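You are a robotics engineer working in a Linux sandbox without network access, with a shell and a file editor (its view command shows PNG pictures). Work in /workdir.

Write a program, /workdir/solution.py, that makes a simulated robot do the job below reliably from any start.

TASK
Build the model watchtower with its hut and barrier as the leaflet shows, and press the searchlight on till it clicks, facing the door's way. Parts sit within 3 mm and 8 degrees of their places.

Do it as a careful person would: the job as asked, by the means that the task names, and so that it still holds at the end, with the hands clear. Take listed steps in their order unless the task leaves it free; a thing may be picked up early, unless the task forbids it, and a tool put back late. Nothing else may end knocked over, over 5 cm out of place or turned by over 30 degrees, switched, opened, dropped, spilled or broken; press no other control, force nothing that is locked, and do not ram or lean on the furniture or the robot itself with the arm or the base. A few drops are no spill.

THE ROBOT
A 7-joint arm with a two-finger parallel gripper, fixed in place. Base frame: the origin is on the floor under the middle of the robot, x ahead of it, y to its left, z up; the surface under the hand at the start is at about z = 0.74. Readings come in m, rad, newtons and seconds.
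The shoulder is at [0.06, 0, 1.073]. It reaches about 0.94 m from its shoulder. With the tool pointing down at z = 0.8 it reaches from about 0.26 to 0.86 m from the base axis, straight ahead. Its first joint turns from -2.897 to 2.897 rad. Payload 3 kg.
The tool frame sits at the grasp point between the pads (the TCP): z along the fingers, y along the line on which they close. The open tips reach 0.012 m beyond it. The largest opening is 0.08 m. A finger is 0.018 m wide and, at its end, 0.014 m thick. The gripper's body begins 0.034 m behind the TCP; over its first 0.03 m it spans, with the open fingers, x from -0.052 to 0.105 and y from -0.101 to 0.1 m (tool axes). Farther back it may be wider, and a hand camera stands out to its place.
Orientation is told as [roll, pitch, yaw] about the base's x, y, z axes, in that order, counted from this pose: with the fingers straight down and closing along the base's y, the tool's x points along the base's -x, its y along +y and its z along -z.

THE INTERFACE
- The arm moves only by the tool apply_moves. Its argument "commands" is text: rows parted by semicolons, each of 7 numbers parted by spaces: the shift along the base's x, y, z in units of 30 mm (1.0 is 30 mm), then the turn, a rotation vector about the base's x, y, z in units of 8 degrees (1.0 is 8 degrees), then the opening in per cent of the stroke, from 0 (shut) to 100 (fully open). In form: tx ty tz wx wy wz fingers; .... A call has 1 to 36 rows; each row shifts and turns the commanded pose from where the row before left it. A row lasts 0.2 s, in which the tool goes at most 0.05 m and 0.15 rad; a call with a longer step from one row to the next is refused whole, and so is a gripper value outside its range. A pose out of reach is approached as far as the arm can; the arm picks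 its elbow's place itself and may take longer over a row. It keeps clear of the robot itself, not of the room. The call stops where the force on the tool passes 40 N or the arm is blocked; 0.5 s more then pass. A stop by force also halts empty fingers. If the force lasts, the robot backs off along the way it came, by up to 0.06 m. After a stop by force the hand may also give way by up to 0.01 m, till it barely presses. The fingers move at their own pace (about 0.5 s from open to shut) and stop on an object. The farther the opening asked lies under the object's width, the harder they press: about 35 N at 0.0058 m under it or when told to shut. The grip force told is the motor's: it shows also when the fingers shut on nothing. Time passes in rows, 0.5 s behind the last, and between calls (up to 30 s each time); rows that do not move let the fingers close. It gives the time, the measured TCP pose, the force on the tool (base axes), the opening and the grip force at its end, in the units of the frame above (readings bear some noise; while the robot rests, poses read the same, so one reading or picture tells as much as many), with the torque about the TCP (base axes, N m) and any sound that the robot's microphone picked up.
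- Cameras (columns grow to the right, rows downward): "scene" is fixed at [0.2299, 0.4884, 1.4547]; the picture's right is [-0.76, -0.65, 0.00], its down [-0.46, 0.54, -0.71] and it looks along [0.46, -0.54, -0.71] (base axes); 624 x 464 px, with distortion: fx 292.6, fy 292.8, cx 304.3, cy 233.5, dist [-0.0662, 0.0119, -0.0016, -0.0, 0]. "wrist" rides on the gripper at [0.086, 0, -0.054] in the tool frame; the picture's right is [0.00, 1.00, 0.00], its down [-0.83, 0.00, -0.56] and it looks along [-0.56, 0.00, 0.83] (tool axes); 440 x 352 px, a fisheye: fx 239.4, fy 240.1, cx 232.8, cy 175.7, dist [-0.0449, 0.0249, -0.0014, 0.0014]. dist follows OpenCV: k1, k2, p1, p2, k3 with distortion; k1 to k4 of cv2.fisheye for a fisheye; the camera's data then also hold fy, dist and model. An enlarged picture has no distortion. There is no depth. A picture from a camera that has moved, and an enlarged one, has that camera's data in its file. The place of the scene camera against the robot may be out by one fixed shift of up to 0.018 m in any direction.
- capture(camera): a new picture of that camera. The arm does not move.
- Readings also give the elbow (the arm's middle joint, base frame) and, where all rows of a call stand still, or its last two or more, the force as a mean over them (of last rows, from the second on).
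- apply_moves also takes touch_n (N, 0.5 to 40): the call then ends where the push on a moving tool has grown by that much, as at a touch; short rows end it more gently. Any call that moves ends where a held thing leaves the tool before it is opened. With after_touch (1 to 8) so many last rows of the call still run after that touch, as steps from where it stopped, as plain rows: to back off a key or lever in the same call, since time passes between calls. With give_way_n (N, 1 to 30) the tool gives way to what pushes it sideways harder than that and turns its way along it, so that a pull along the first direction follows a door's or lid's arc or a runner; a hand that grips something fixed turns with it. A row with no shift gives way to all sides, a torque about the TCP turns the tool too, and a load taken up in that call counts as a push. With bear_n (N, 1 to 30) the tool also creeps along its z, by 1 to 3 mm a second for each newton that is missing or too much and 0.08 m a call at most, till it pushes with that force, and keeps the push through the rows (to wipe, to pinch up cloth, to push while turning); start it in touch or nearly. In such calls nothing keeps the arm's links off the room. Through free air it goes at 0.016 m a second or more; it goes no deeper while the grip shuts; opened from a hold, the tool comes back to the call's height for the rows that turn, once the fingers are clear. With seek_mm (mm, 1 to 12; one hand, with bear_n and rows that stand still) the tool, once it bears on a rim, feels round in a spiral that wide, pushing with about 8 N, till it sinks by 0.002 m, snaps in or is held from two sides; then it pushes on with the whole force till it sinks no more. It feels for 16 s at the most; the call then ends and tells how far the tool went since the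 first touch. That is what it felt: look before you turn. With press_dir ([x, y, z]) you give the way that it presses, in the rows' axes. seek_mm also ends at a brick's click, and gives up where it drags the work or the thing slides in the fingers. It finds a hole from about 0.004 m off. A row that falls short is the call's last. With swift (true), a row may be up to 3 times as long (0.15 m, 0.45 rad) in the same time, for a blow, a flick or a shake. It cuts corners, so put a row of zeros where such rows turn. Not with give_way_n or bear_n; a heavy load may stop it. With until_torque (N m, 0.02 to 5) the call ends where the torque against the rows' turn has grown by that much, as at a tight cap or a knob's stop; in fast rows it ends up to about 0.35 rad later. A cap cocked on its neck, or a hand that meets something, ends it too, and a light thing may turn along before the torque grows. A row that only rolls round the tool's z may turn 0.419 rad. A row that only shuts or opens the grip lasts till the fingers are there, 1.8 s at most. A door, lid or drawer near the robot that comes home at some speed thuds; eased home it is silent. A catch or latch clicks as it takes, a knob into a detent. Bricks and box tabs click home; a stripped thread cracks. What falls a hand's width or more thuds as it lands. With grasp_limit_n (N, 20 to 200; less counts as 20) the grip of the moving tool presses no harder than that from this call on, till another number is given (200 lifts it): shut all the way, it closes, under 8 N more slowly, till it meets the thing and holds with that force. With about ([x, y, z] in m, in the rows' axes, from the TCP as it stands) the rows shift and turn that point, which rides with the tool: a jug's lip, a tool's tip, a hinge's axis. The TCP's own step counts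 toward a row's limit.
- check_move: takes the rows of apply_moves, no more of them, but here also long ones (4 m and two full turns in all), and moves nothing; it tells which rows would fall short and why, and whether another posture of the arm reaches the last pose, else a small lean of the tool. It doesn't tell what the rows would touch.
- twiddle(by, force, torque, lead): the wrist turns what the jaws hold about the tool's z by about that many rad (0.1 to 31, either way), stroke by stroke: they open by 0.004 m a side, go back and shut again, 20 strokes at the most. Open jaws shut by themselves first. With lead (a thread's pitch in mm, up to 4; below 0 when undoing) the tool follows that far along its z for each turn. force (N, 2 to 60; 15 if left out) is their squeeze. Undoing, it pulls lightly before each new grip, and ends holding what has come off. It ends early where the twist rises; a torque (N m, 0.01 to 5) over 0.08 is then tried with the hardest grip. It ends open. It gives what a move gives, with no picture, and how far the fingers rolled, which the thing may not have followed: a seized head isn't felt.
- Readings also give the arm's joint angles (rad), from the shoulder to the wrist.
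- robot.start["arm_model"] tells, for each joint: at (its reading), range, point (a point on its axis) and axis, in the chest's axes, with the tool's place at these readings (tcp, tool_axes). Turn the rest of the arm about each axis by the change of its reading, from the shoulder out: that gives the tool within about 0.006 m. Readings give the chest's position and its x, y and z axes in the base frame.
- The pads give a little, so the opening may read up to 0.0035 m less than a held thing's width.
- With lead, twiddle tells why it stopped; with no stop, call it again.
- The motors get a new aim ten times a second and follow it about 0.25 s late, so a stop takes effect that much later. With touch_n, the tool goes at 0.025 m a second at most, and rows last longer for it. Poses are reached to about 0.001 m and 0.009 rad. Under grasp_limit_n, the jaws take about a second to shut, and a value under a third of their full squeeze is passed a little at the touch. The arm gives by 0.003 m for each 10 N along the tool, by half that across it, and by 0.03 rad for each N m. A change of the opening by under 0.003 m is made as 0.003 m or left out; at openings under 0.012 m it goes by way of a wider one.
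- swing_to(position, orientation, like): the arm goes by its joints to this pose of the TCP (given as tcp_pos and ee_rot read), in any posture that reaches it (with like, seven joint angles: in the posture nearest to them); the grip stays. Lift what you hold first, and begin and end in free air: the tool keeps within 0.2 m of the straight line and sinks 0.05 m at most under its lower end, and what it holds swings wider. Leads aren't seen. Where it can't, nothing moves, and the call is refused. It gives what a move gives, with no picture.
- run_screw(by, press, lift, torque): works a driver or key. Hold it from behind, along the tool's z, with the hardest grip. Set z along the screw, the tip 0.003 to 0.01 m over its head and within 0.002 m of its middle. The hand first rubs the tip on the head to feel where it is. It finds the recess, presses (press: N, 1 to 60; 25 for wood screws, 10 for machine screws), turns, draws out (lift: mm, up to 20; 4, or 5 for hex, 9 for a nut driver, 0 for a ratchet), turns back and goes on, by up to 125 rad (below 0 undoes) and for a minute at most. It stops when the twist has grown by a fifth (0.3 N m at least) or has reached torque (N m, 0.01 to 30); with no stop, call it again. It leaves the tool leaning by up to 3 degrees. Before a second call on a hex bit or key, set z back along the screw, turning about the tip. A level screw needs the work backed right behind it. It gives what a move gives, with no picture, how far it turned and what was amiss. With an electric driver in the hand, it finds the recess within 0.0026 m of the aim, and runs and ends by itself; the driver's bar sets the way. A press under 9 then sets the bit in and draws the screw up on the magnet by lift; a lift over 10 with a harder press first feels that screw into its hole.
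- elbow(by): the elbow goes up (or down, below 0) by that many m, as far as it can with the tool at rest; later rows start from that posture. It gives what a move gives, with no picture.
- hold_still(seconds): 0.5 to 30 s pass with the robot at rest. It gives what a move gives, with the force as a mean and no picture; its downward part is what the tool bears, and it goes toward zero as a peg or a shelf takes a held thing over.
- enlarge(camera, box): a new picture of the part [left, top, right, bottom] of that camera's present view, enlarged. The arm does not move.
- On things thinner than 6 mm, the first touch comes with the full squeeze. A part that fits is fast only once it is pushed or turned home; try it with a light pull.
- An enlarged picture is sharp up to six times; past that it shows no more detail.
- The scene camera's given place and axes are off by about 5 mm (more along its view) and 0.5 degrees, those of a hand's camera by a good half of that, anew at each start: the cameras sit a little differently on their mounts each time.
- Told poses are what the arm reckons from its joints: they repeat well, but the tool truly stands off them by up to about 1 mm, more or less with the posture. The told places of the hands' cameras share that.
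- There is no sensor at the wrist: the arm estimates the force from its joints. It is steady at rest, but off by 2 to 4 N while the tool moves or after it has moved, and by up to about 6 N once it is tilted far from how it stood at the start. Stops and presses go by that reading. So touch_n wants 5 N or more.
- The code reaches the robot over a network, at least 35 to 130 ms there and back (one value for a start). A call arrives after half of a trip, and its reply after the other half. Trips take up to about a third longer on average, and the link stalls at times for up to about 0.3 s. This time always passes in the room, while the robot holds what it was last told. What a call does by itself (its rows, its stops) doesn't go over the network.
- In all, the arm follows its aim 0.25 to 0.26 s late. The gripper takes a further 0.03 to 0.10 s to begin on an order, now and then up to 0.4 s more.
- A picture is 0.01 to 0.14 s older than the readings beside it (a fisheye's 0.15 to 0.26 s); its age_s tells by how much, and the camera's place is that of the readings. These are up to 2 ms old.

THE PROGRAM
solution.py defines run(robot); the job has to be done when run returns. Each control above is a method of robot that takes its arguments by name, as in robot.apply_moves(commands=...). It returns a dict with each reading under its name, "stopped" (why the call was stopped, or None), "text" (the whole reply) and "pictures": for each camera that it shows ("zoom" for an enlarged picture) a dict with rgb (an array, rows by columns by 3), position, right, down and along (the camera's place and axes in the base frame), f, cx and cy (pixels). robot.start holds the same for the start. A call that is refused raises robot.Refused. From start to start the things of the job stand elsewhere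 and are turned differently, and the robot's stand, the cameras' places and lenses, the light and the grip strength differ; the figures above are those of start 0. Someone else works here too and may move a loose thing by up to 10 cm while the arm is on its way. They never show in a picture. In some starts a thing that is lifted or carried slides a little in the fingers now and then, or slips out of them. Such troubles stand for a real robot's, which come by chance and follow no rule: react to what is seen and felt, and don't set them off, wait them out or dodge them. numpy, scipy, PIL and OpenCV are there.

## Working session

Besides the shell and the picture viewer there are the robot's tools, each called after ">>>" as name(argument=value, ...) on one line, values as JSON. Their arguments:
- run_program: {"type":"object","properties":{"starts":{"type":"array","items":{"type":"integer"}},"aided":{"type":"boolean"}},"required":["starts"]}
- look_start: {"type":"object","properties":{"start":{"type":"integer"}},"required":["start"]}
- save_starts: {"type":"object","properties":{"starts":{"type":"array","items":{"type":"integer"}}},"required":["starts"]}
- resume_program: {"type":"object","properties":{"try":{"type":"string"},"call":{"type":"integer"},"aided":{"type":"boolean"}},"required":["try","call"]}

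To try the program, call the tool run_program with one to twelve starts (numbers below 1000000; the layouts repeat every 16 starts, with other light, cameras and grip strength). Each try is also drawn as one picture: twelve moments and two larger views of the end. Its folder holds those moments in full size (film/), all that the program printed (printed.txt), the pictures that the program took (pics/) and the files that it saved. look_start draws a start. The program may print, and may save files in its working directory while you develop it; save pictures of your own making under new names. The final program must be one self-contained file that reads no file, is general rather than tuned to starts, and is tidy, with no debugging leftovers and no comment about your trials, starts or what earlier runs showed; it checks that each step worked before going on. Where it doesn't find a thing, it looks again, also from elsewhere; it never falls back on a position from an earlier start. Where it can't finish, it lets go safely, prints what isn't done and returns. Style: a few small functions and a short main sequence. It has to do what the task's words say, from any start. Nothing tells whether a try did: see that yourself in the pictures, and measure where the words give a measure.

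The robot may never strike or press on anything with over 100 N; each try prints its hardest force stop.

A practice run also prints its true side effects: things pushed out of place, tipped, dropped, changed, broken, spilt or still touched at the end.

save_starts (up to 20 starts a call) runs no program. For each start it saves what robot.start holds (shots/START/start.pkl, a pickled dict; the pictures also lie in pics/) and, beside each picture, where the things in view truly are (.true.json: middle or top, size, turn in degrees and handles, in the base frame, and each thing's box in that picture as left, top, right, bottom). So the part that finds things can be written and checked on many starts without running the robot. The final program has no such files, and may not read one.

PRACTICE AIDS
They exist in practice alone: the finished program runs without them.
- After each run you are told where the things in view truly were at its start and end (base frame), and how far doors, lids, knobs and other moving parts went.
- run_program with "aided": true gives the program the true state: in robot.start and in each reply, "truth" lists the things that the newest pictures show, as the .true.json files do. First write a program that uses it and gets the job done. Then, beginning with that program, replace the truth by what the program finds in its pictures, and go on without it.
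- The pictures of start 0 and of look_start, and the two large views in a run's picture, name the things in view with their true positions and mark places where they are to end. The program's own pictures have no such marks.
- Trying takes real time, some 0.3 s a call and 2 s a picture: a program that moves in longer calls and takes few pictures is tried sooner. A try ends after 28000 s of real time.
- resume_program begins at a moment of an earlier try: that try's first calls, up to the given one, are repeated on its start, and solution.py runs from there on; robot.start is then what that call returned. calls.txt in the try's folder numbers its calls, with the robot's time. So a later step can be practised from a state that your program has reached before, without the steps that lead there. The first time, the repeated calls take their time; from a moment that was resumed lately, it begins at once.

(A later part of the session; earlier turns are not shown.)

View /workdir/tmp_ims.png

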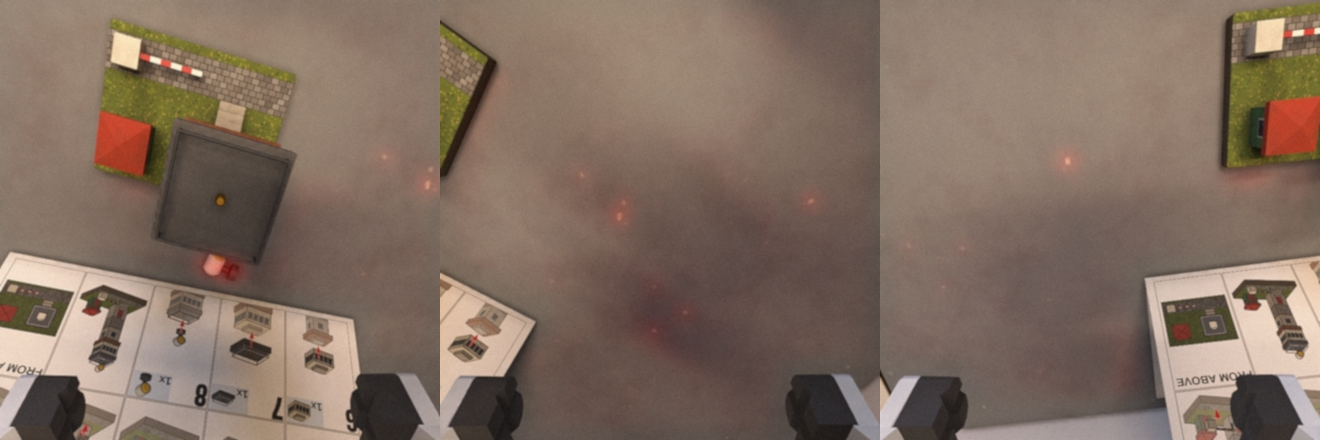

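```bash
cd /workdir && ls && wc -l src/*.py dev/*.py && cat dev/mk.sh && cat src/1_*.py src/2_*.py
```

```text
dev
pics
runs
shots
solution.py
src
start0
tmp
tmp_ims.png
   180 src/1_geometry.py
   122 src/2_kit.py
   272 src/3_vision.py
   133 src/4_arm.py
   165 src/5_bench.py
   176 src/6_plan.py
   218 src/7_find.py
   245 src/8_build.py
     7 dev/d1.py
    66 dev/debug.py
    14 dev/e1.py
    13 dev/e2.py
    24 dev/e3.py
    26 dev/e4.py
    36 dev/e5.py
     4 dev/ed.py
    12 dev/fake.py
    61 dev/fitdims.py
    11 dev/ims.py
    45 dev/lib.py
    55 dev/mini.py
    13 dev/p1.py
    13 dev/p2.py
    29 dev/p3.py
    12 dev/r1.py
    15 dev/r2.py
    34 dev/rectp.py
    20 dev/resume.py
     5 dev/s1.py
     8 dev/sheet.py
    19 dev/v1.py
    22 dev/v10.py
    16 dev/v11.py
    18 dev/v2.py
    21 dev/v3.py
    11 dev/v4.py
    14 dev/v5.py
    32 dev/v6.py
    25 dev/v7.py
    20 dev/v8.py
    18 dev/v9.py
    25 dev/x_probe.py
    10 dev/x_when.py
  2285 total
#!/bin/bash
cd /workdir; cat src/*.py > solution.py; [ "$1" = final ] || cat dev/debug.py >> solution.py
python -c "import ast;ast.parse(open('solution.py').read())"
"""Builds the model watchtower, leaflet step by leaflet step.

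Every part is a small solid model whose edges are fitted to enlarged wrist pictures. A planner picks
grasps and ways that the arm reaches and that keep the hand clear; a part that cannot go to its
place in one grasp is set down and taken anew. Shapes are given in mm, all else in m and rad.
"""
import collections
import functools
import itertools

import cv2
import numpy as np
from scipy.optimize import least_squares
from scipy.spatial import ConvexHull
from scipy.spatial.distance import cdist
from scipy.spatial.transform import Rotation

MM = 0.001
DEG = np.pi / 180
TABLE = 0.74


class Trouble(Exception):
    """A step did not work; the text says why."""


# ---------------------------------------------------------------- poses (4 x 4 matrices)

def frame(at=(0, 0, 0), turn=(0, 0, 0)):
    pose = np.eye(4)
    pose[:3, :3] = cv2.Rodrigues(np.array(turn, float))[0]
    pose[:3, 3] = at
    return pose


def spin(angle):
    return frame(turn=(0, 0, angle))


def inverse(pose):
    back = np.eye(4)
    back[:3, :3] = pose[:3, :3].T
    back[:3, 3] = -pose[:3, 3] @ pose[:3, :3]
    return back


def carry(pose, points):
    return np.asarray(points) @ pose[:3, :3].T + pose[:3, 3]


def raised(pose, height):
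    return frame((0, 0, height)) @ pose


def levelled(pose):
    return frame(pose[:3, 3]) @ spin(bearing(pose[:, 0]))


def difference(start, end):
    """Shift and rotation vector, in the outer axes, that lead from one pose to another."""
    return end[:3, 3] - start[:3, 3], cv2.Rodrigues(end[:3, :3] @ start[:3, :3].T)[0].ravel()


def nudged(pose, shift, turn):
    moved = frame(turn=turn) @ pose
    moved[:3, 3] = pose[:3, 3] + shift
    return moved


def apart(one, other):
    return tuple(np.linalg.norm(part) for part in difference(one, other))


def unit(vectors):
    return vectors / (np.linalg.norm(vectors, axis=-1, keepdims=True) + 1e-12)


def bearing(vector):
    return np.arctan2(vector[1], vector[0])


def wrapped(angle):
    return (angle + np.pi) % (2 * np.pi) - np.pi


# ---------------------------------------------------------------- solid models

def block(x, y, z):
    """Corners of a box; each argument is a (from, to) pair or a width about zero."""
    spans = [(-s / 2, s / 2) if np.isscalar(s) else s for s in (x, y, z)]
    return np.array(list(itertools.product(*spans))) * MM


def lathe(profile, sides=20):
    """Corners of a body turned about z from (radius, z) pairs."""
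    angles = np.arange(sides) * 2 * np.pi / sides
    return np.array([(r * np.cos(a), r * np.sin(a), z) for r, z in profile for a in angles]) * MM


def all_round(corners, quarters=range(4)):
    return [carry(spin(q * np.pi / 2), corners) for q in quarters]


def hull_edges(hull):
    """Ends and face normals of each edge of a convex hull."""
    for face, others in enumerate(hull.neighbors):
        for other in others[others > face]:
            normals = hull.equations[[face, other], :3]
            if normals[0] @ normals[1] < 0.9999:
                yield hull.points[np.intersect1d(*hull.simplices[[face, other]])], normals


class Shape:
    """Convex solids, given as (colour, corners, ...), with marks along their edges and spots on their skin."""

    def __init__(self, *groups, pitch=4 * MM, shade=0.0):
        self.shade = shade
        self.solids = [(colour, ConvexHull(corners)) for colour, *many in groups for corners in many]
        planes = [np.unique(hull.equations.round(7), axis=0) for _, hull in self.solids]
        self.planes = np.vstack(planes)
        self.first_planes = np.cumsum([0] + [len(p) for p in planes[:-1]])
        self.corners = np.vstack([hull.points[hull.vertices] for _, hull in self.solids])
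        self.middle = (self.corners.min(0) + self.corners.max(0)) / 2
        self.radius = np.linalg.norm(self.corners - self.middle, axis=1).max()
        self.mark_edges(pitch)
        self.spot_skin(pitch)
        self.cloud = np.vstack([self.corners, self.marks, self.spots])

    def depth(self, points):
        """How far points lie inside the shape; below zero outside."""
        heights = points @ self.planes[:, :3].T + self.planes[:, 3]
        return -np.maximum.reduceat(heights, self.first_planes, axis=1).min(1)

    def mark_edges(self, pitch):
        marks = []
        for _, hull in self.solids:
            for (a, b), normals in hull_edges(hull):
                length = np.linalg.norm(b - a)
                count = max(1, round(length / pitch))
                if length > 0.6 * MM:
                    marks += [np.r_[a + (b - a) * (i + 0.5) / count, (b - a) / count, normals.ravel()]
                              for i in range(count)]
        marks = np.array(marks)
        open_faces = [self.depth(marks[:, :3] + 0.05 * MM * (marks[:, a:a + 3] - marks[:, b:b + 3])) < 0
                      for a, b in ((6, 9), (9, 6))]
        marks = marks[(open_faces[0] | open_faces[1]) & (self.depth(marks[:, :3]) < 0.01 * MM)]
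        self.marks, self.spans, self.sides = marks[:, :3], marks[:, 3:6], marks[:, 6:].reshape(-1, 2, 3)
        self.rounded = np.sum(self.sides[:, 0] * self.sides[:, 1], axis=1) > np.cos(19 * DEG)

    def spot_skin(self, pitch):
        random, spots, normals, colours = np.random.default_rng(0), [], [], []
        for colour, hull in self.solids:
            triangles = hull.points[hull.simplices]
            areas = np.linalg.norm(np.cross(*(triangles[:, 1:] - triangles[:, :1]).transpose(1, 0, 2)), axis=1)
            chosen = random.choice(len(areas), int(hull.area / pitch ** 2) + 8, p=areas / areas.sum())
            spots.append(np.einsum("nk,nkd->nd", random.dirichlet([1, 1, 1], len(chosen)), triangles[chosen]))
            normals.append(hull.equations[chosen, :3])
            colours += [colour] * len(chosen)
        spots, normals = np.vstack(spots), np.vstack(normals)
        bare = self.depth(spots + 0.02 * MM * normals) < 0
        self.spots, self.normals, self.colours = spots[bare], normals[bare], np.array(colours)[bare]

    def hides(self, points, eye, margin=-0.15 * MM):
        """Which points the shape, grown by the margin, hides from the eye (all in its own axes)."""
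        rays = eye - points - 0.015 * unit(eye - points)
        heights = points @ self.planes[:, :3].T + self.planes[:, 3] - margin
        slopes = rays @ self.planes[:, :3].T + 1e-12
        crossing = -heights / slopes
        enter = np.maximum.reduceat(np.where(slopes < 0, crossing, 0), self.first_planes, axis=1)
        leave = np.minimum.reduceat(np.where(slopes > 0, crossing, 1), self.first_planes, axis=1)
        return (np.maximum(enter, 0) < np.minimum(leave, 1)).any(1)

    def marks_seen_from(self, eye):
        facing = np.einsum("nsd,nd->ns", self.sides, unit(eye - self.marks)) > 0
        seen = np.flatnonzero(np.where(self.rounded, facing[:, 0] != facing[:, 1], facing.any(1)))
        return seen[~self.hides(self.marks[seen], eye)]

    def spots_seen_from(self, eye):
        seen = np.flatnonzero(np.sum(self.normals * unit(eye - self.spots), axis=1) > 0.2)
        return seen[~self.hides(self.spots[seen], eye)]


# ---------------------------------------------------------------- the kit, the leaflet and the hand

def peg(width, depth, foot, height, x=0, y=0):
    top = foot + height
    corners = [block(width, depth, (foot - 0.15, top - 1.5)), block(width - 3, depth - 3, (top - 1.5, top))]
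    return np.vstack(corners) + np.array([x, y, 0]) * MM


def pane(width, x, z):
    """A door or window on the front (-y) of a body of this width."""
    return block(x, (-width / 2 - 0.05, -width / 2 + 0.3), z)


def windows(width, spans, z, quarters=range(4)):
    return ("black", *[corners for x in spans for corners in all_round(pane(width, x, z), quarters)])


def drum(profile):
    return carry(frame((0, 0, 28 * MM), (np.pi / 2, 0, 0)), lathe(profile))


class Part:
    """A part, its seat on the part under it, and the faces by which it can be gripped.

    A grip is (closing axis, its span along that axis, rectangles that the pads may press on), the
    rectangles given along the two other axes. Square parts look the same after a quarter turn.
    """

    def __init__(self, name, shape, under=None, seat=(0, 0, 0), grips=(), square=False, peg_height=8):
        self.name, self.shape, self.under, self.grips, self.square = name, shape, under, grips, square
        self.seat, self.peg_height = frame(np.array(seat) * MM), peg_height * MM

    def rests(self):
        """The ways in which the part can lie on a level top through the origin, the upright one first."""
        solids = [hull for _, hull in self.shape.solids]
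        centre = np.average([h.points.mean(0) for h in solids], axis=0, weights=[h.volume for h in solids])
        rests = [frame((*-self.shape.middle[:2], 0))]
        for face in np.unique(ConvexHull(self.shape.corners).equations.round(4), axis=0):
            rest = frame(turn=Rotation.align_vectors([[0, 0, -1]], [face[:3]])[0].as_rotvec())
            rest = frame((*-carry(rest, self.shape.middle)[:2], -face[3])) @ rest
            corners, (*above, height) = carry(rest, self.shape.corners), carry(rest, centre)
            rim = ConvexHull(corners[corners[:, 2] < 0.3 * MM, :2]).equations
            known = max(same[2, :3] @ rest[2, :3] for other in rests for same in self.alike(other))
            if (rim @ [*above, 1]).max() < -0.2 * height and known < np.cos(15 * DEG):
                rests.append(rest)
        return rests

    def alike(self, pose):
        return [pose @ spin(q * np.pi / 2) for q in range(4 if self.square else 1)]

    def off(self, pose, other):
        """Distance and angle between two poses, as far as they can be told apart."""
        return min((apart(pose, same) for same in self.alike(other)), key=lambda gap: gap[1])


def walls(width, height):
    return [(axis, (-width / 2, width / 2), [((-width / 2, width / 2), (0, height))]) for axis in (0, 1)]


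def storey(name, width, height, under, seat, colour, *trim, square=True):
    shape = Shape((colour, block(width, width, (0, height))), ("grey", peg(30, 30, height, 8)), *trim)
    return Part(name, shape, under, seat, walls(width, height), square)


BASE = Part("tower base", Shape(
    ("soil", block(170, 130, (0.3, 21.8))), ("grey", block(170, (-57.4, -27.8), (21.75, 21.85))),
    ("green", block(170, (-65, -57.4), (21.75, 21.85)), block(170, (-27.8, 65), (21.75, 21.85))),
    ("pale", peg(30, 30, 22, 8, -35, 20), peg(18, 18, 22, 7, 48, 28), peg(12, 8, 22, 5, -35, -10.85),
     peg(11, 11, 22, 6.8, 62.8, -42.6)), pitch=5 * MM))
HUT = Part("sentry hut", Shape(
    ("green", block(34, 34, (0, 42))), ("grey", peg(18, 18, 42, 7)), ("red", pane(34, 16.4, (0, 34))),
    windows(34, [14], (22, 33.7), (1, 2, 3))), BASE, (48, 28, 22), walls(34, 42), peg_height=7)
DOOR = storey("door storey", 44, 52, BASE, (-35, 20, 22), "grey", ("red", pane(44, 18.6, (17.4, 48.2))), square=False)
HUT_ROOF = Part("pointed roof", Shape(("red", np.vstack([block(42.6, 42.6, (0, 9.3)), [0, 0, 23.1 * MM]]))),
                HUT, (0, 0, 42), walls(42, 9), True, 7)
SLIT = storey("slit storey", 44, 38, DOOR, (0, 0, 52), "grey", windows(44, [(-14, -4), (4, 14)], (20, 22.6)))
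STAIR = Part("door stair", Shape(
    ("grey", block(24, (-16, -8), (0, 6)), block(24, (-8, 0), (0, 12)), block(24, (0, 8), (0, 18))), pitch=3 * MM),
    BASE, (-35, -10.85, 22), [(0, (-12, 12), [((-16, -8), (0, 6)), ((-8, 0), (0, 12)), ((0, 8), (0, 18))]),
                           (1, (-16, 8), [((-12, 12), (0, 6))])], peg_height=5)
WINDOW = storey("window storey", 44, 45, SLIT, (0, 0, 38), "grey", windows(44, [16], (16, 33.6)))
BARRIER = Part("striped barrier", Shape(
    ("grey", block(22, 22, (0, 24)), *[block((x, x + 9), 4, (18, 22)) for x in (-65, -47, -29)]),
    ("red", *[block((x, x + 9), 4, (18, 22)) for x in (-56, -38, -20)]),
    ("black", block((-62, -57.3), 4.8, (0, 18))), pitch=3 * MM), BASE, (62.8, -42.6, 22), walls(22, 24), peg_height=7)
LEDGE = storey("tower ledge", 58, 14, WINDOW, (0, 0, 45), "brown")
CABIN = storey("lookout cabin", 54, 36, LEDGE, (0, 0, 14), "grey",
               windows(54, [(x - 4.9, x + 4.9) for x in (-18, -6, 6, 18)], (13.1, 30)))
ROOF = Part("railed roof", Shape(
    ("grey", block(58, 58, (0, 13.3)), *all_round(block(51.8, (24.7, 25.9), (22.3, 23.5))),
     *all_round(block((24.7, 25.9), (24.7, 25.9), (13.3, 22.3)))),
    ("yellow", lathe([(2.5, 13.3), (2.5, 19.5), (1.7, 21)]))), CABIN, (0, 0, 36), walls(58, 13), True)
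LAMP = Part("searchlight", Shape(
    ("black", lathe([(10, 0), (10, 8)]), lathe([(4, 8), (4, 20)])),
    ("grey", drum([(6, -11.2), (10, -7.2), (10, 10), (9, 11)])), ("yellow", drum([(8.9, 10.9), (8.9, 11.1), (3, 11.9)])),
    pitch=2.5 * MM), ROOF, (0, 0, 13.3),
    [(0, (-10, 10), [((-9, 7), (25, 31))]), (1, (-11.8, 11.2), [((-5, 5), (23, 33))])])
STEPS = [HUT, DOOR, HUT_ROOF, SLIT, STAIR, WINDOW, BARRIER, LEDGE, CABIN, ROOF, LAMP]

LEAFLET = Part("leaflet", Shape(("paper", carry(frame(turn=(62 * DEG, 0, 0)), block(420, (0, 297), (0, 2)))),
                                pitch=10 * MM, shade=12 * MM))
WALL = Part("wall", Shape(("grey", block(900, (190, 200), (0, 600))), pitch=25 * MM))
SCENE_CAMERA = Part("scene camera", Shape(("black", block(100, 100, (-40, 100))), pitch=20 * MM))
ANYTHING = object()

CAMERA = frame((0.086, 0, -0.054))
CAMERA[:3, :3] = unit(np.array([[0, 1, 0], [-0.828, 0, -0.56], [-0.56, 0, 0.828]])).T
PALM = Shape(("grey", np.vstack([block(42, 196, (-42, -34)), block(50, 206, (-60, -42)), block(62, 206, (-112, -90))]),
              block((-52, -25), 36, (-87, -45)), block(64, 230, (-132, -88)), lathe([(62, -170), (62, -110)], 8),
              carry(CAMERA, block(30, 28, (-31, -3))), np.vstack([block((25, 35), 14, (-103, -88)),
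                                                                 block((85, 95), 14, (-80, -64))])),
             pitch=20 * MM, shade=2 * MM)
FINGER = Shape(("grey", block(18, (0, 14), (-8, 12)), np.vstack([block(18, (6, 14), (-8, -7)), block(21, (12, 27), (-26, -24))]),
                block(21, (12, 27), (-36, -24))), shade=1.5 * MM)


def hand(tool, opening):
    """The hand's shapes and poses."""
    return [(PALM, tool)] + [(FINGER, tool @ spin(a) @ frame((0, opening / 2, 0))) for a in (0, np.pi)]
```

```bash
cd /workdir && cat src/3_*.py src/4_*.py
```

```text
# ---------------------------------------------------------------- pictures

def sample(image, pixels):
    """Colours at sub-pixel places."""
    flat = pixels.reshape(-1, 2).astype(np.float32)
    rows = np.resize(flat, (len(flat) // 1024 + 1, 1024, 2))
    found = cv2.remap(image, rows, None, cv2.INTER_LINEAR, borderMode=cv2.BORDER_REPLICATE)
    return found.reshape(-1, 3)[:len(flat)].reshape(*pixels.shape[:-1], 3)


def toned(light):
    """Light on a scale where equal steps are equal contrasts."""
    return np.log(np.sqrt(light) + 24)


class View:
    """An enlarged picture, its camera, and the (shape, pose) pairs known to stand in its way."""

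    def __init__(self, picture, mount=np.eye(4), screens=()):
        self.rgb = picture["rgb"].astype(np.float32)
        self.light = cv2.GaussianBlur((self.rgb + 1) ** 2, (0, 0), 0.8)
        self.tone = toned(self.light)
        self.grey = np.median(self.tone[::4, ::4], axis=(0, 1))
        self.size = np.array(self.rgb.shape[1::-1])
        self.focal, self.centre = picture["f"], np.array([picture["cx"], picture["cy"]])
        self.told = frame(picture["position"])
        self.told[:3, :3] = Rotation.from_matrix(np.array([picture[k] for k in ("right", "down", "along")]).T).as_matrix()
        self.pose = self.told @ mount
        self.screens = list(screens)
        self.maps = {}

    @property
    def eye(self):
        return self.pose[:3, 3]

    def local(self, points):
        return (points - self.eye) @ self.pose[:3, :3]

    def pixels(self, points):
        local = self.local(points)
        return local[..., :2] / np.maximum(local[..., 2:], MM) * self.focal + self.centre

    def on_level(self, pixels, height):
        """Where the rays through these pixels meet a level plane."""
        rays = np.c_[(pixels - self.centre) / self.focal, np.ones(len(pixels))] @ self.pose[:3, :3].T
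        return self.eye + rays * (height - self.eye[2]) / np.minimum(rays[:, 2:], -0.01)

    def scale(self, point):
        """Pixels per metre at a point."""
        return self.focal / max(self.local(point)[2], 0.02)

    def shows(self, points, owner=None):
        """Which points lie in the picture with no screen, save their owner, before them."""
        pixels = self.pixels(points)
        free = ((pixels > 3) & (pixels < self.size - 4)).all(1)
        for shape, pose in self.screens:
            if shape is not owner and free.any():
                back = inverse(pose)
                free[free] = ~shape.hides(carry(back, points[free]), carry(back, self.eye), shape.shade)
        return free

    def edges_of(self, shape, pose, screened=True):
        """Places, pixels, picture directions and lengths of the edge marks in sight."""
        seen = shape.marks_seen_from(carry(inverse(pose), self.eye))
        points, spans = carry(pose, shape.marks[seen]), shape.spans[seen] @ pose[:3, :3].T
        if screened:
            free = self.shows(points, shape)
            points, spans = points[free], spans[free]
        strokes = self.pixels(points + spans / 2) - self.pixels(points - spans / 2)
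        return points, self.pixels(points), unit(strokes), np.linalg.norm(strokes, axis=1)

    def nearest_edges(self, pixels, along, lengths, reach):
        """Offset (pixels) and contrast of the likeliest picture edge across each mark."""
        steps = np.arange(-np.ceil(reach) - 2, np.ceil(reach) + 3)
        taps = np.linspace(-0.4, 0.4, 5)[:, None] * (along * lengths[:, None])[:, None, None]
        across = steps[:, None, None] * (along @ [[0, 1], [-1, 0]])[:, None, None]
        profile = sample(self.light, pixels[:, None, None] + across + taps).mean(2)
        slope, contrast = (np.linalg.norm(p[:, 2:] - p[:, :-2], axis=2) for p in (profile, toned(profile)))
        before, here, after = slope[:, :-2], slope[:, 1:-1], slope[:, 2:]
        peaks = np.where((here >= before) & (here > after), contrast[:, 1:-1], 0)
        best = np.argmax(np.sqrt(peaks) * np.exp(-(steps[2:-2] / reach) ** 2), axis=1)
        before, here, after, peak = (a[np.arange(len(best)), best] for a in (before, here, after, peaks))
        return steps[2:-2][best] + (after - before) / np.maximum(4 * here - 2 * (before + after), 1e-6) * (peak > 0), peak


def firmness(contrast):
    return contrast ** 2 / (contrast ** 2 + 0.06 ** 2)


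def edge_terms(view, shape, pose, reach):
    """For each mark in sight: its place, the way it would have to move, how far (m), and a weight."""
    points, pixels, along, lengths = view.edges_of(shape, pose)
    if not len(points):
        return np.zeros((0, 3)), np.zeros((0, 3)), np.zeros(0), np.zeros(0)
    scale = view.scale(pose[:3, 3])
    reach = max(reach * scale, 1.5)
    offsets, contrast = view.nearest_edges(pixels, along, lengths, reach)
    across, local = along @ [[0, 1], [-1, 0]], view.local(points)
    ways = np.c_[across, -np.sum(across * local[:, :2], axis=1) / local[:, 2]] @ view.pose[:3, :3].T
    weights = firmness(contrast) * np.minimum(lengths / scale / (3 * MM), 1.5) / (1 + (2.5 * offsets / reach) ** 2)
    return points, ways, offsets * local[:, 2] / view.focal, weights


LOOSE = np.array([20 * MM, 20 * MM, 1 * MM, 0.2 * DEG, 0.2 * DEG, 30 * DEG])
FREE = np.array([8 * MM, 8 * MM, 8 * MM, 2 * DEG, 2 * DEG, 5 * DEG])
ASKEW = np.array([8 * MM, 8 * MM, 8 * MM, 15 * DEG, 15 * DEG, 15 * DEG])
REACHES = np.array([3, 2.5, 2, 1.5, 1, 1, 0.6, 0.6, 0.4]) * MM


def fitted(shape, guess, views, play=LOOSE, axes=np.eye(4), reaches=REACHES):
    """The pose whose edges lie on the pictures' edges; play is the guess's doubt along and about the axes."""
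    basis = np.kron(np.eye(2), axes[:3, :3])
    stiffness = basis @ np.diag(play ** -2.0) @ basis.T
    pose = guess
    for reach in reaches:
        normal, pull = stiffness.copy(), stiffness @ np.concatenate(difference(pose, guess))
        for view in views:
            points, ways, gaps, weights = edge_terms(view, shape, pose, reach)
            levers = np.c_[ways, np.cross(points - pose[:3, 3], ways)]
            weighted = levers.T * weights / (0.3 * MM + reach) ** 2
            normal, pull = normal + weighted @ levers, pull + weighted @ gaps
        step = np.linalg.solve(normal, pull)
        pose = nudged(pose, step[:3], step[3:])
    return pose


# ---------------------------------------------------------------- recognising

def edge_maps(view, shrink):
    """For eight directions, how clearly an edge of that direction lies near each pixel of the shrunk picture."""
    if shrink not in view.maps:
        small = cv2.resize(view.tone, None, fx=shrink, fy=shrink, interpolation=cv2.INTER_AREA)
        right, down = (cv2.Sobel(small, -1, *order) / 4 for order in ((1, 0), (0, 1)))
        slopes = [np.linalg.norm(down * np.cos(a) - right * np.sin(a), axis=2) for a in np.arange(8) * np.pi / 8]
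        maps = [cv2.dilate(firmness(np.maximum(slopes[i] - 1.5 * slopes[i - 4], 0)), np.ones((2, 2))) for i in range(8)]
        view.maps[shrink] = np.array([np.pad(m - 0.6 * cv2.GaussianBlur(m, (0, 0), 5), 1) for m in maps], np.float32)
    return view.maps[shrink]


def searched(shape, stances, view, centre, radius, cell=2 * MM, keep=2):
    """The stances (poses about the origin), shifted level to within radius of centre, that best match the edges."""
    shrink = min(1, round(1.3 / (cell * view.scale(centre)), 2))
    maps = edge_maps(view, shrink)
    line = np.arange(-radius, radius + cell / 2, cell)
    shifts = np.array([(x, y, 0) for x in line for y in line if np.hypot(x, y) <= radius])
    steps, found = (shifts @ view.pose[:3, :3]).astype(np.float32).T[:, :, None], []
    for stance in stances:
        pose = frame((*centre[:2], 0)) @ stance
        points, _, along, lengths = view.edges_of(shape, pose, screened=False)
        chosen = np.searchsorted(np.cumsum(lengths), (np.arange(90) + 0.5) / 90 * lengths.sum())
        x, y, z = view.local(points[chosen]).astype(np.float32).T[:, None] + steps
        columns, rows = (np.clip(a / z * np.float32(view.focal * shrink) + np.float32((c + 0.5) * shrink + 1.5), 0, n - 1).astype(np.int32)
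                         for a, c, n in zip((x, y), view.centre, maps.shape[:0:-1]))
        directions = (np.round(bearing(along[chosen].T) * 8 / np.pi) % 8).astype(np.int32)
        scores = maps.ravel()[(directions * maps.shape[1] + rows) * maps.shape[2] + columns].mean(1)
        found.append((scores.max(), frame(shifts[scores.argmax()]) @ pose))
    best = []
    for _, pose in sorted(found, key=lambda f: -f[0]):
        if len(best) < keep and all(d > 5 * cell or a > 20 * DEG for d, a in (apart(pose, other) for other in best)):
            best.append(pose)
    return best


def edge_support(shape, pose, views, within=0.5 * MM):
    """The length (m) of the shape's edges that the pictures confirm, and the length in sight."""
    confirmed = total = 0
    for view in views:
        _, pixels, along, lengths = view.edges_of(shape, pose)
        if len(pixels):
            scale = view.scale(carry(pose, shape.middle))
            near = max(within * scale, 1.2)
            offsets, contrast = view.nearest_edges(pixels, along, lengths, 1.5 * near)
            confirmed += lengths @ (firmness(1.5 * contrast) * np.exp(-(offsets / near) ** 4)) / scale
            total += lengths.sum() / scale
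    return confirmed, total


def tints(view, pixels):
    """Brightness, redness and yellowness at pixels, against the grey of the table."""
    red, green, blue = np.moveaxis(sample(view.tone, pixels) - view.grey, -1, 0)
    return np.stack([(red + green) / 2, red - green, green - blue], -1)


def tint_of(shape, pose, views, colour):
    """The tints that the views show where the shape has this colour; not a number if they hardly show it."""
    found = []
    for view in views:
        seen = shape.spots_seen_from(carry(inverse(pose), view.eye))
        points = carry(pose, shape.spots[seen[shape.colours[seen] == colour]])
        found += list(tints(view, view.pixels(points[view.shows(points, shape)])))
    return np.median(found, axis=0) if len(found) >= 8 else np.full(3, np.nan)


def unrest(view):
    """How strongly corners, and edges of any kind, show round each pixel, known things apart."""
    grid = np.dstack(np.meshgrid(*(np.arange(2, length, 4) for length in view.size)))
    bare = view.shows(view.on_level(grid.reshape(-1, 2), TABLE)).reshape(grid.shape[:2])
    bare = cv2.resize(cv2.erode(bare.astype(np.float32), np.ones((3, 3))), view.size) > 0.99
    right, down = (cv2.Sobel(view.tone, -1, *order) / 4 * bare[..., None] for order in ((1, 0), (0, 1)))
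    slope = np.sqrt(np.sum(right ** 2 + down ** 2, axis=2)) + 1e-6
    xx, xy, yy = (cv2.GaussianBlur(firmness(slope / 2.5) / slope ** 2 * np.sum(a * b, axis=2), (0, 0), 9)
                  for a, b in ((right, right), (right, down), (down, down)))
    return (xx + yy) / 2 - np.hypot((xx - yy) / 2, xy), xx + yy


def plain_share(view, edges, places, radius):
    """For each place, the share of a ring about it that shows bare grey table, and the share that is in sight."""
    angles = np.arange(24) * np.pi / 12
    rings = places[:, None] + radius * np.c_[np.cos(angles), np.sin(angles), 0 * angles]
    pixels, shown = view.pixels(rings), view.shows(rings.reshape(-1, 3)).reshape(-1, len(angles))
    plain = (sample(cv2.merge([edges] * 3), pixels)[..., 0] < 0.13) & (np.abs(tints(view, pixels)[..., 1:]).max(-1) < 0.1)
    return (plain & shown).mean(1), shown.mean(1)


def lone_corners(view):
    """Places of corners, the strongest first: those amid bare table, and those only beside some."""
    corners, edges = unrest(view)
    rows, columns = np.nonzero((corners == cv2.dilate(corners, np.ones((15, 15)))) & (corners > 0.075))
    spots = view.on_level(np.c_[columns, rows][np.argsort(-corners[rows, columns])], TABLE + 0.02)
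    spots = spots[view.shows(spots) & (np.abs(np.hypot(*spots[:, :2].T) - 0.67) < 0.38)]
    if not len(spots):
        return [], []
    plain, shown = plain_share(view, edges, spots, 0.06)
    return spots[plain > 0.52 * shown], spots[(plain <= 0.52 * shown) & (plain > 0.1 * shown)]


def stances(part, rests, step):
    """The part lying on the table at the origin in each of these ways, turned all round."""
    return [spin(angle) @ raised(rest, TABLE) for rest in rests
            for angle in np.arange(0, np.pi / 2 if part.square and abs(rest[2, 2]) > 0.99 else 2 * np.pi, step)]


def evidence(shape, pose, views, within=0.5 * MM):
    """The length (m) of edges that speak for the pose, less those that speak against it."""
    confirmed, total = edge_support(shape, pose, views, within)
    return confirmed - total / 2


def match(shape, pose, views, within=0.5 * MM):
    """The share of the edges in sight that the pictures confirm."""
    confirmed, total = edge_support(shape, pose, views, within)
    return confirmed / (total + 0.01)


def relocated(shape, guess, views, radius, play=LOOSE, turns=(0,)):
    """The best fit within a level shift of radius from the guess."""
    turned = [spin(turn) @ frame((*-guess[:2, 3], 0)) @ guess for turn in turns]
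    found = searched(shape, turned, views[-1], guess[:3, 3], radius, max(2 * MM, shape.radius / 35), 3)
    return max((fitted(shape, pose, views, play) for pose in [guess] + found), key=lambda p: match(shape, p, views))


def mount_error(shape, pose, views):
    """The wrist camera's offset from its told place, from views of one thing that lies on the table."""
    sightings = []
    for view in views:
        seen = relocated(shape, pose, [view], 25 * MM, FREE, np.arange(-3, 4) * DEG)
        seen = fitted(shape, seen, [view], FREE)
        if match(shape, seen, [view]) > 0.55:
            sightings.append((view.told, inverse(view.pose) @ seen))
    if len(sightings) < 3:
        raise Trouble("the base is not where it was")

    def misfits(x):
        thing, mount = frame((x[0], x[1], TABLE)) @ spin(x[2]), frame(x[3:6], x[6:])
        gaps = [difference(thing, told @ mount @ local) for told, local in sightings]
        return np.concatenate([np.r_[shift / (0.5 * MM), turn / (0.25 * DEG)] for shift, turn in gaps]
                              + [x[3:6] / (3 * MM), x[6:] / (0.35 * DEG)])

    x = least_squares(misfits, np.r_[pose[:2, 3], bearing(pose[:, 0]), np.zeros(6)], loss="soft_l1", f_scale=2).x
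    return frame(x[3:6], x[6:]), frame((x[0], x[1], TABLE)) @ spin(x[2])


# ---------------------------------------------------------------- the arm

DOWN = np.diag([-1.0, 1, -1, 1])
STROKE = 0.08


class Arm:
    """The robot's kinematics, its moves and its newest readings."""

    def __init__(self, robot):
        model, chest = robot.start["arm_model"], np.array(robot.start["chest position"])
        self.robot, self.state = robot, robot.start
        self.rest, self.limits = np.array(model["at"]), np.array(model["range"])
        self.points, self.axes = np.array(model["point"]) + chest, unit(np.array(model["axis"]))
        self.rest_tool = self.tool
        self.opening, self.clicked = STROKE, False

    @property
    def tool(self):
        return frame(self.state["tcp_pos"], Rotation.from_euler("xyz", self.state["ee_rot"]).as_rotvec()) @ DOWN

    @property
    def joints(self):
        return np.array(self.state["joint angles"])

    @property
    def width(self):
        return self.state["gripper_width"]

    def chain(self, joints):
        """Points and axes of the joints, and the tool's poses, for rows of joint angles."""
        pose, points, axes = np.tile(np.eye(4), (len(joints), 1, 1)), [], []
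        for point, axis, angles in zip(self.points, self.axes, (joints - self.rest).T):
            points.append(pose[:, :3, :3] @ point + pose[:, :3, 3])
            axes.append(pose[:, :3, :3] @ axis)
            step = np.tile(np.eye(4), (len(joints), 1, 1))
            step[:, :3, :3] = Rotation.from_rotvec(np.outer(angles, axis)).as_matrix()
            step[:, :3, 3] = point - step[:, :3, :3] @ point
            pose = pose @ step
        return np.stack(points, 1), np.stack(axes, 1), pose @ self.rest_tool

    def solve(self, tools, seeds):
        """Joint angles near the seeds, with the elbow leaning as in them, that reach the tool poses.

        Also tells how far (rad) they stay from stops and stretched-out postures; below 0 is out of reach.
        """
        tools = np.array(tools)
        joints = np.array(np.broadcast_to(seeds, (len(tools), 7)))
        lean = self.chain(joints)[1][:, 3, 2]
        for _ in range(25):
            points, axes, reached = self.chain(joints)
            turn = Rotation.from_matrix(tools[:, :3, :3] @ reached[:, :3, :3].transpose(0, 2, 1)).as_rotvec()
            error = np.c_[tools[:, :3, 3] - reached[:, :3, 3], 0.3 * turn, 0.2 * (lean - axes[:, 3, 2])]
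            leaning = np.cross(axes, axes[:, 3:4])[..., 2:] * (np.arange(7) < 3)[:, None]
            levers = np.dstack([np.cross(axes, reached[:, None, :3, 3] - points), 0.3 * axes, 0.2 * leaning])
            step = np.linalg.solve(levers @ levers.transpose(0, 2, 1) + 1e-4 * np.eye(7), levers @ error[..., None])
            joints += step[..., 0] / np.maximum(1, np.abs(step).max(1) / 0.5)
            if np.abs(step).max() < 1e-3:
                break
        return joints, np.where(np.abs(error[:, :6]).max(1) < MM, self.ease(joints), -1)

    def ease(self, joints):
        ease = np.minimum(joints - self.limits[:, 0], self.limits[:, 1] - joints).min(1)
        return np.minimum(ease, np.minimum(joints[:, 3] - 0.55, joints[:, 5] - 0.15))

    def postures(self, tools, twists=(0, 0.7, -0.7, 1.2, -1.2)):
        """Joint angles and ease for tool poses; the elbow is up, and leans aside only where that helps."""
        tools = np.array(tools)
        best, most = np.zeros((len(tools), 7)), np.full(len(tools), -np.inf)
        for twist in twists:
            hard = np.flatnonzero(most < 0.2)
            if len(hard):
                seeds = np.tile([0, 0.3 + abs(twist) / 2, twist, 1.9, 0, 1.1, 0], (len(hard), 1))
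                wrists = tools[hard, :3, 3] - 0.21 * tools[hard, :3, 2] - self.points[0]
                seeds[:, 0] = bearing(wrists.T) - bearing(self.chain(seeds)[0][0, 5] - self.points[0])
                points, axes, reached = self.chain(seeds)
                seeds[:, 6] = bearing(reached[:, :3, 1].T) - bearing(tools[hard, :3, 1].T)
                joints, ease = self.solve(tools[hard], seeds)
                joints = wrapped(joints - self.limits.mean(1)) + self.limits.mean(1)
                ease = np.where(ease == -1, -1, self.ease(joints))
                better = ease > most[hard] + 0.05
                best[hard[better]], most[hard[better]] = joints[better], ease[better]
        return best, most

    def link_balls(self, joints):
        """Middles of balls, 0.065 m in radius, that cover the forearm and the wrist."""
        points, axes, tool = (a[0] for a in self.chain(joints[None]))
        spine = np.vstack([np.linspace(points[3], points[5], 9), np.linspace(points[5], carry(tool, (0, 0, -0.21)), 3)])
        return np.vstack([spine, spine[4:10] + 0.06 * axes[5], spine[4:10] - 0.06 * axes[5]])

    def follow(self, poses, stride=0.04, **options):
        """Moves through the poses and comes to rest; tells why it stopped short, if it did."""
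        rows = []
        for start, end in zip([self.tool, *poses], poses):
            shift, turn = difference(start, end)
            count = int(max(np.linalg.norm(shift) / stride, np.linalg.norm(turn) / 0.13)) + 1
            rows += [np.r_[shift / 0.03, turn / (8 * DEG)] / count] * count
        rows.append(np.zeros(6))
        for first in range(0, len(rows), 36):
            text = ";".join(" ".join(f"{v:.4f}" for v in (*row, 100 * self.opening / STROKE))
                            for row in rows[first:first + 36])
            self.state = self.robot.apply_moves(commands=text, **options)
            self.clicked |= any(sound in str(self.state.get("heard")) for sound in ("snap", "click"))
            if self.state["stopped"]:
                return self.state["stopped"]
        gap, turn = apart(poses[-1], self.tool) if poses else (0, 0)
        return "it fell short" if gap > 8 * MM or turn > 3 * DEG else None

    def swing(self, pose, joints):
        """Goes to a pose by the joints, ending in that posture; where that is refused, along the same way by rows."""
        turned = Rotation.from_matrix((pose @ DOWN)[:3, :3]).as_euler("xyz")
        try:
            self.state = self.robot.swing_to(position=pose[:3, 3].tolist(), orientation=turned.tolist(), like=joints.tolist())
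        except self.robot.Refused:
            return self.follow([*self.chain(np.linspace(self.joints, joints, 14)[1:-1])[2], pose])
        return self.state["stopped"]

    def set_fingers(self, opening):
        self.opening = float(np.clip(opening, 0, STROKE))
        self.follow([])

    def picture(self, point, radius):
        """An enlarged wrist picture of the ball about this point."""
        lens = self.robot.start["pictures"]["wrist"]
        local = carry(inverse(self.tool @ CAMERA), point)
        slant = np.arctan2(np.linalg.norm(local[:2]), local[2])
        size = np.array(lens["rgb"].shape[1::-1])
        half = np.clip(lens["f"] * np.arctan(radius / np.linalg.norm(local)), 36, 140)
        middle = np.clip(unit(local[:2]) * slant * lens["f"] + [lens["cx"], lens["cy"]], half, size - half)
        box = [int(v) for v in (*(middle - half), *(middle + half))]
        return self.robot.enlarge(camera="wrist", box=box)["pictures"]["zoom"]
```

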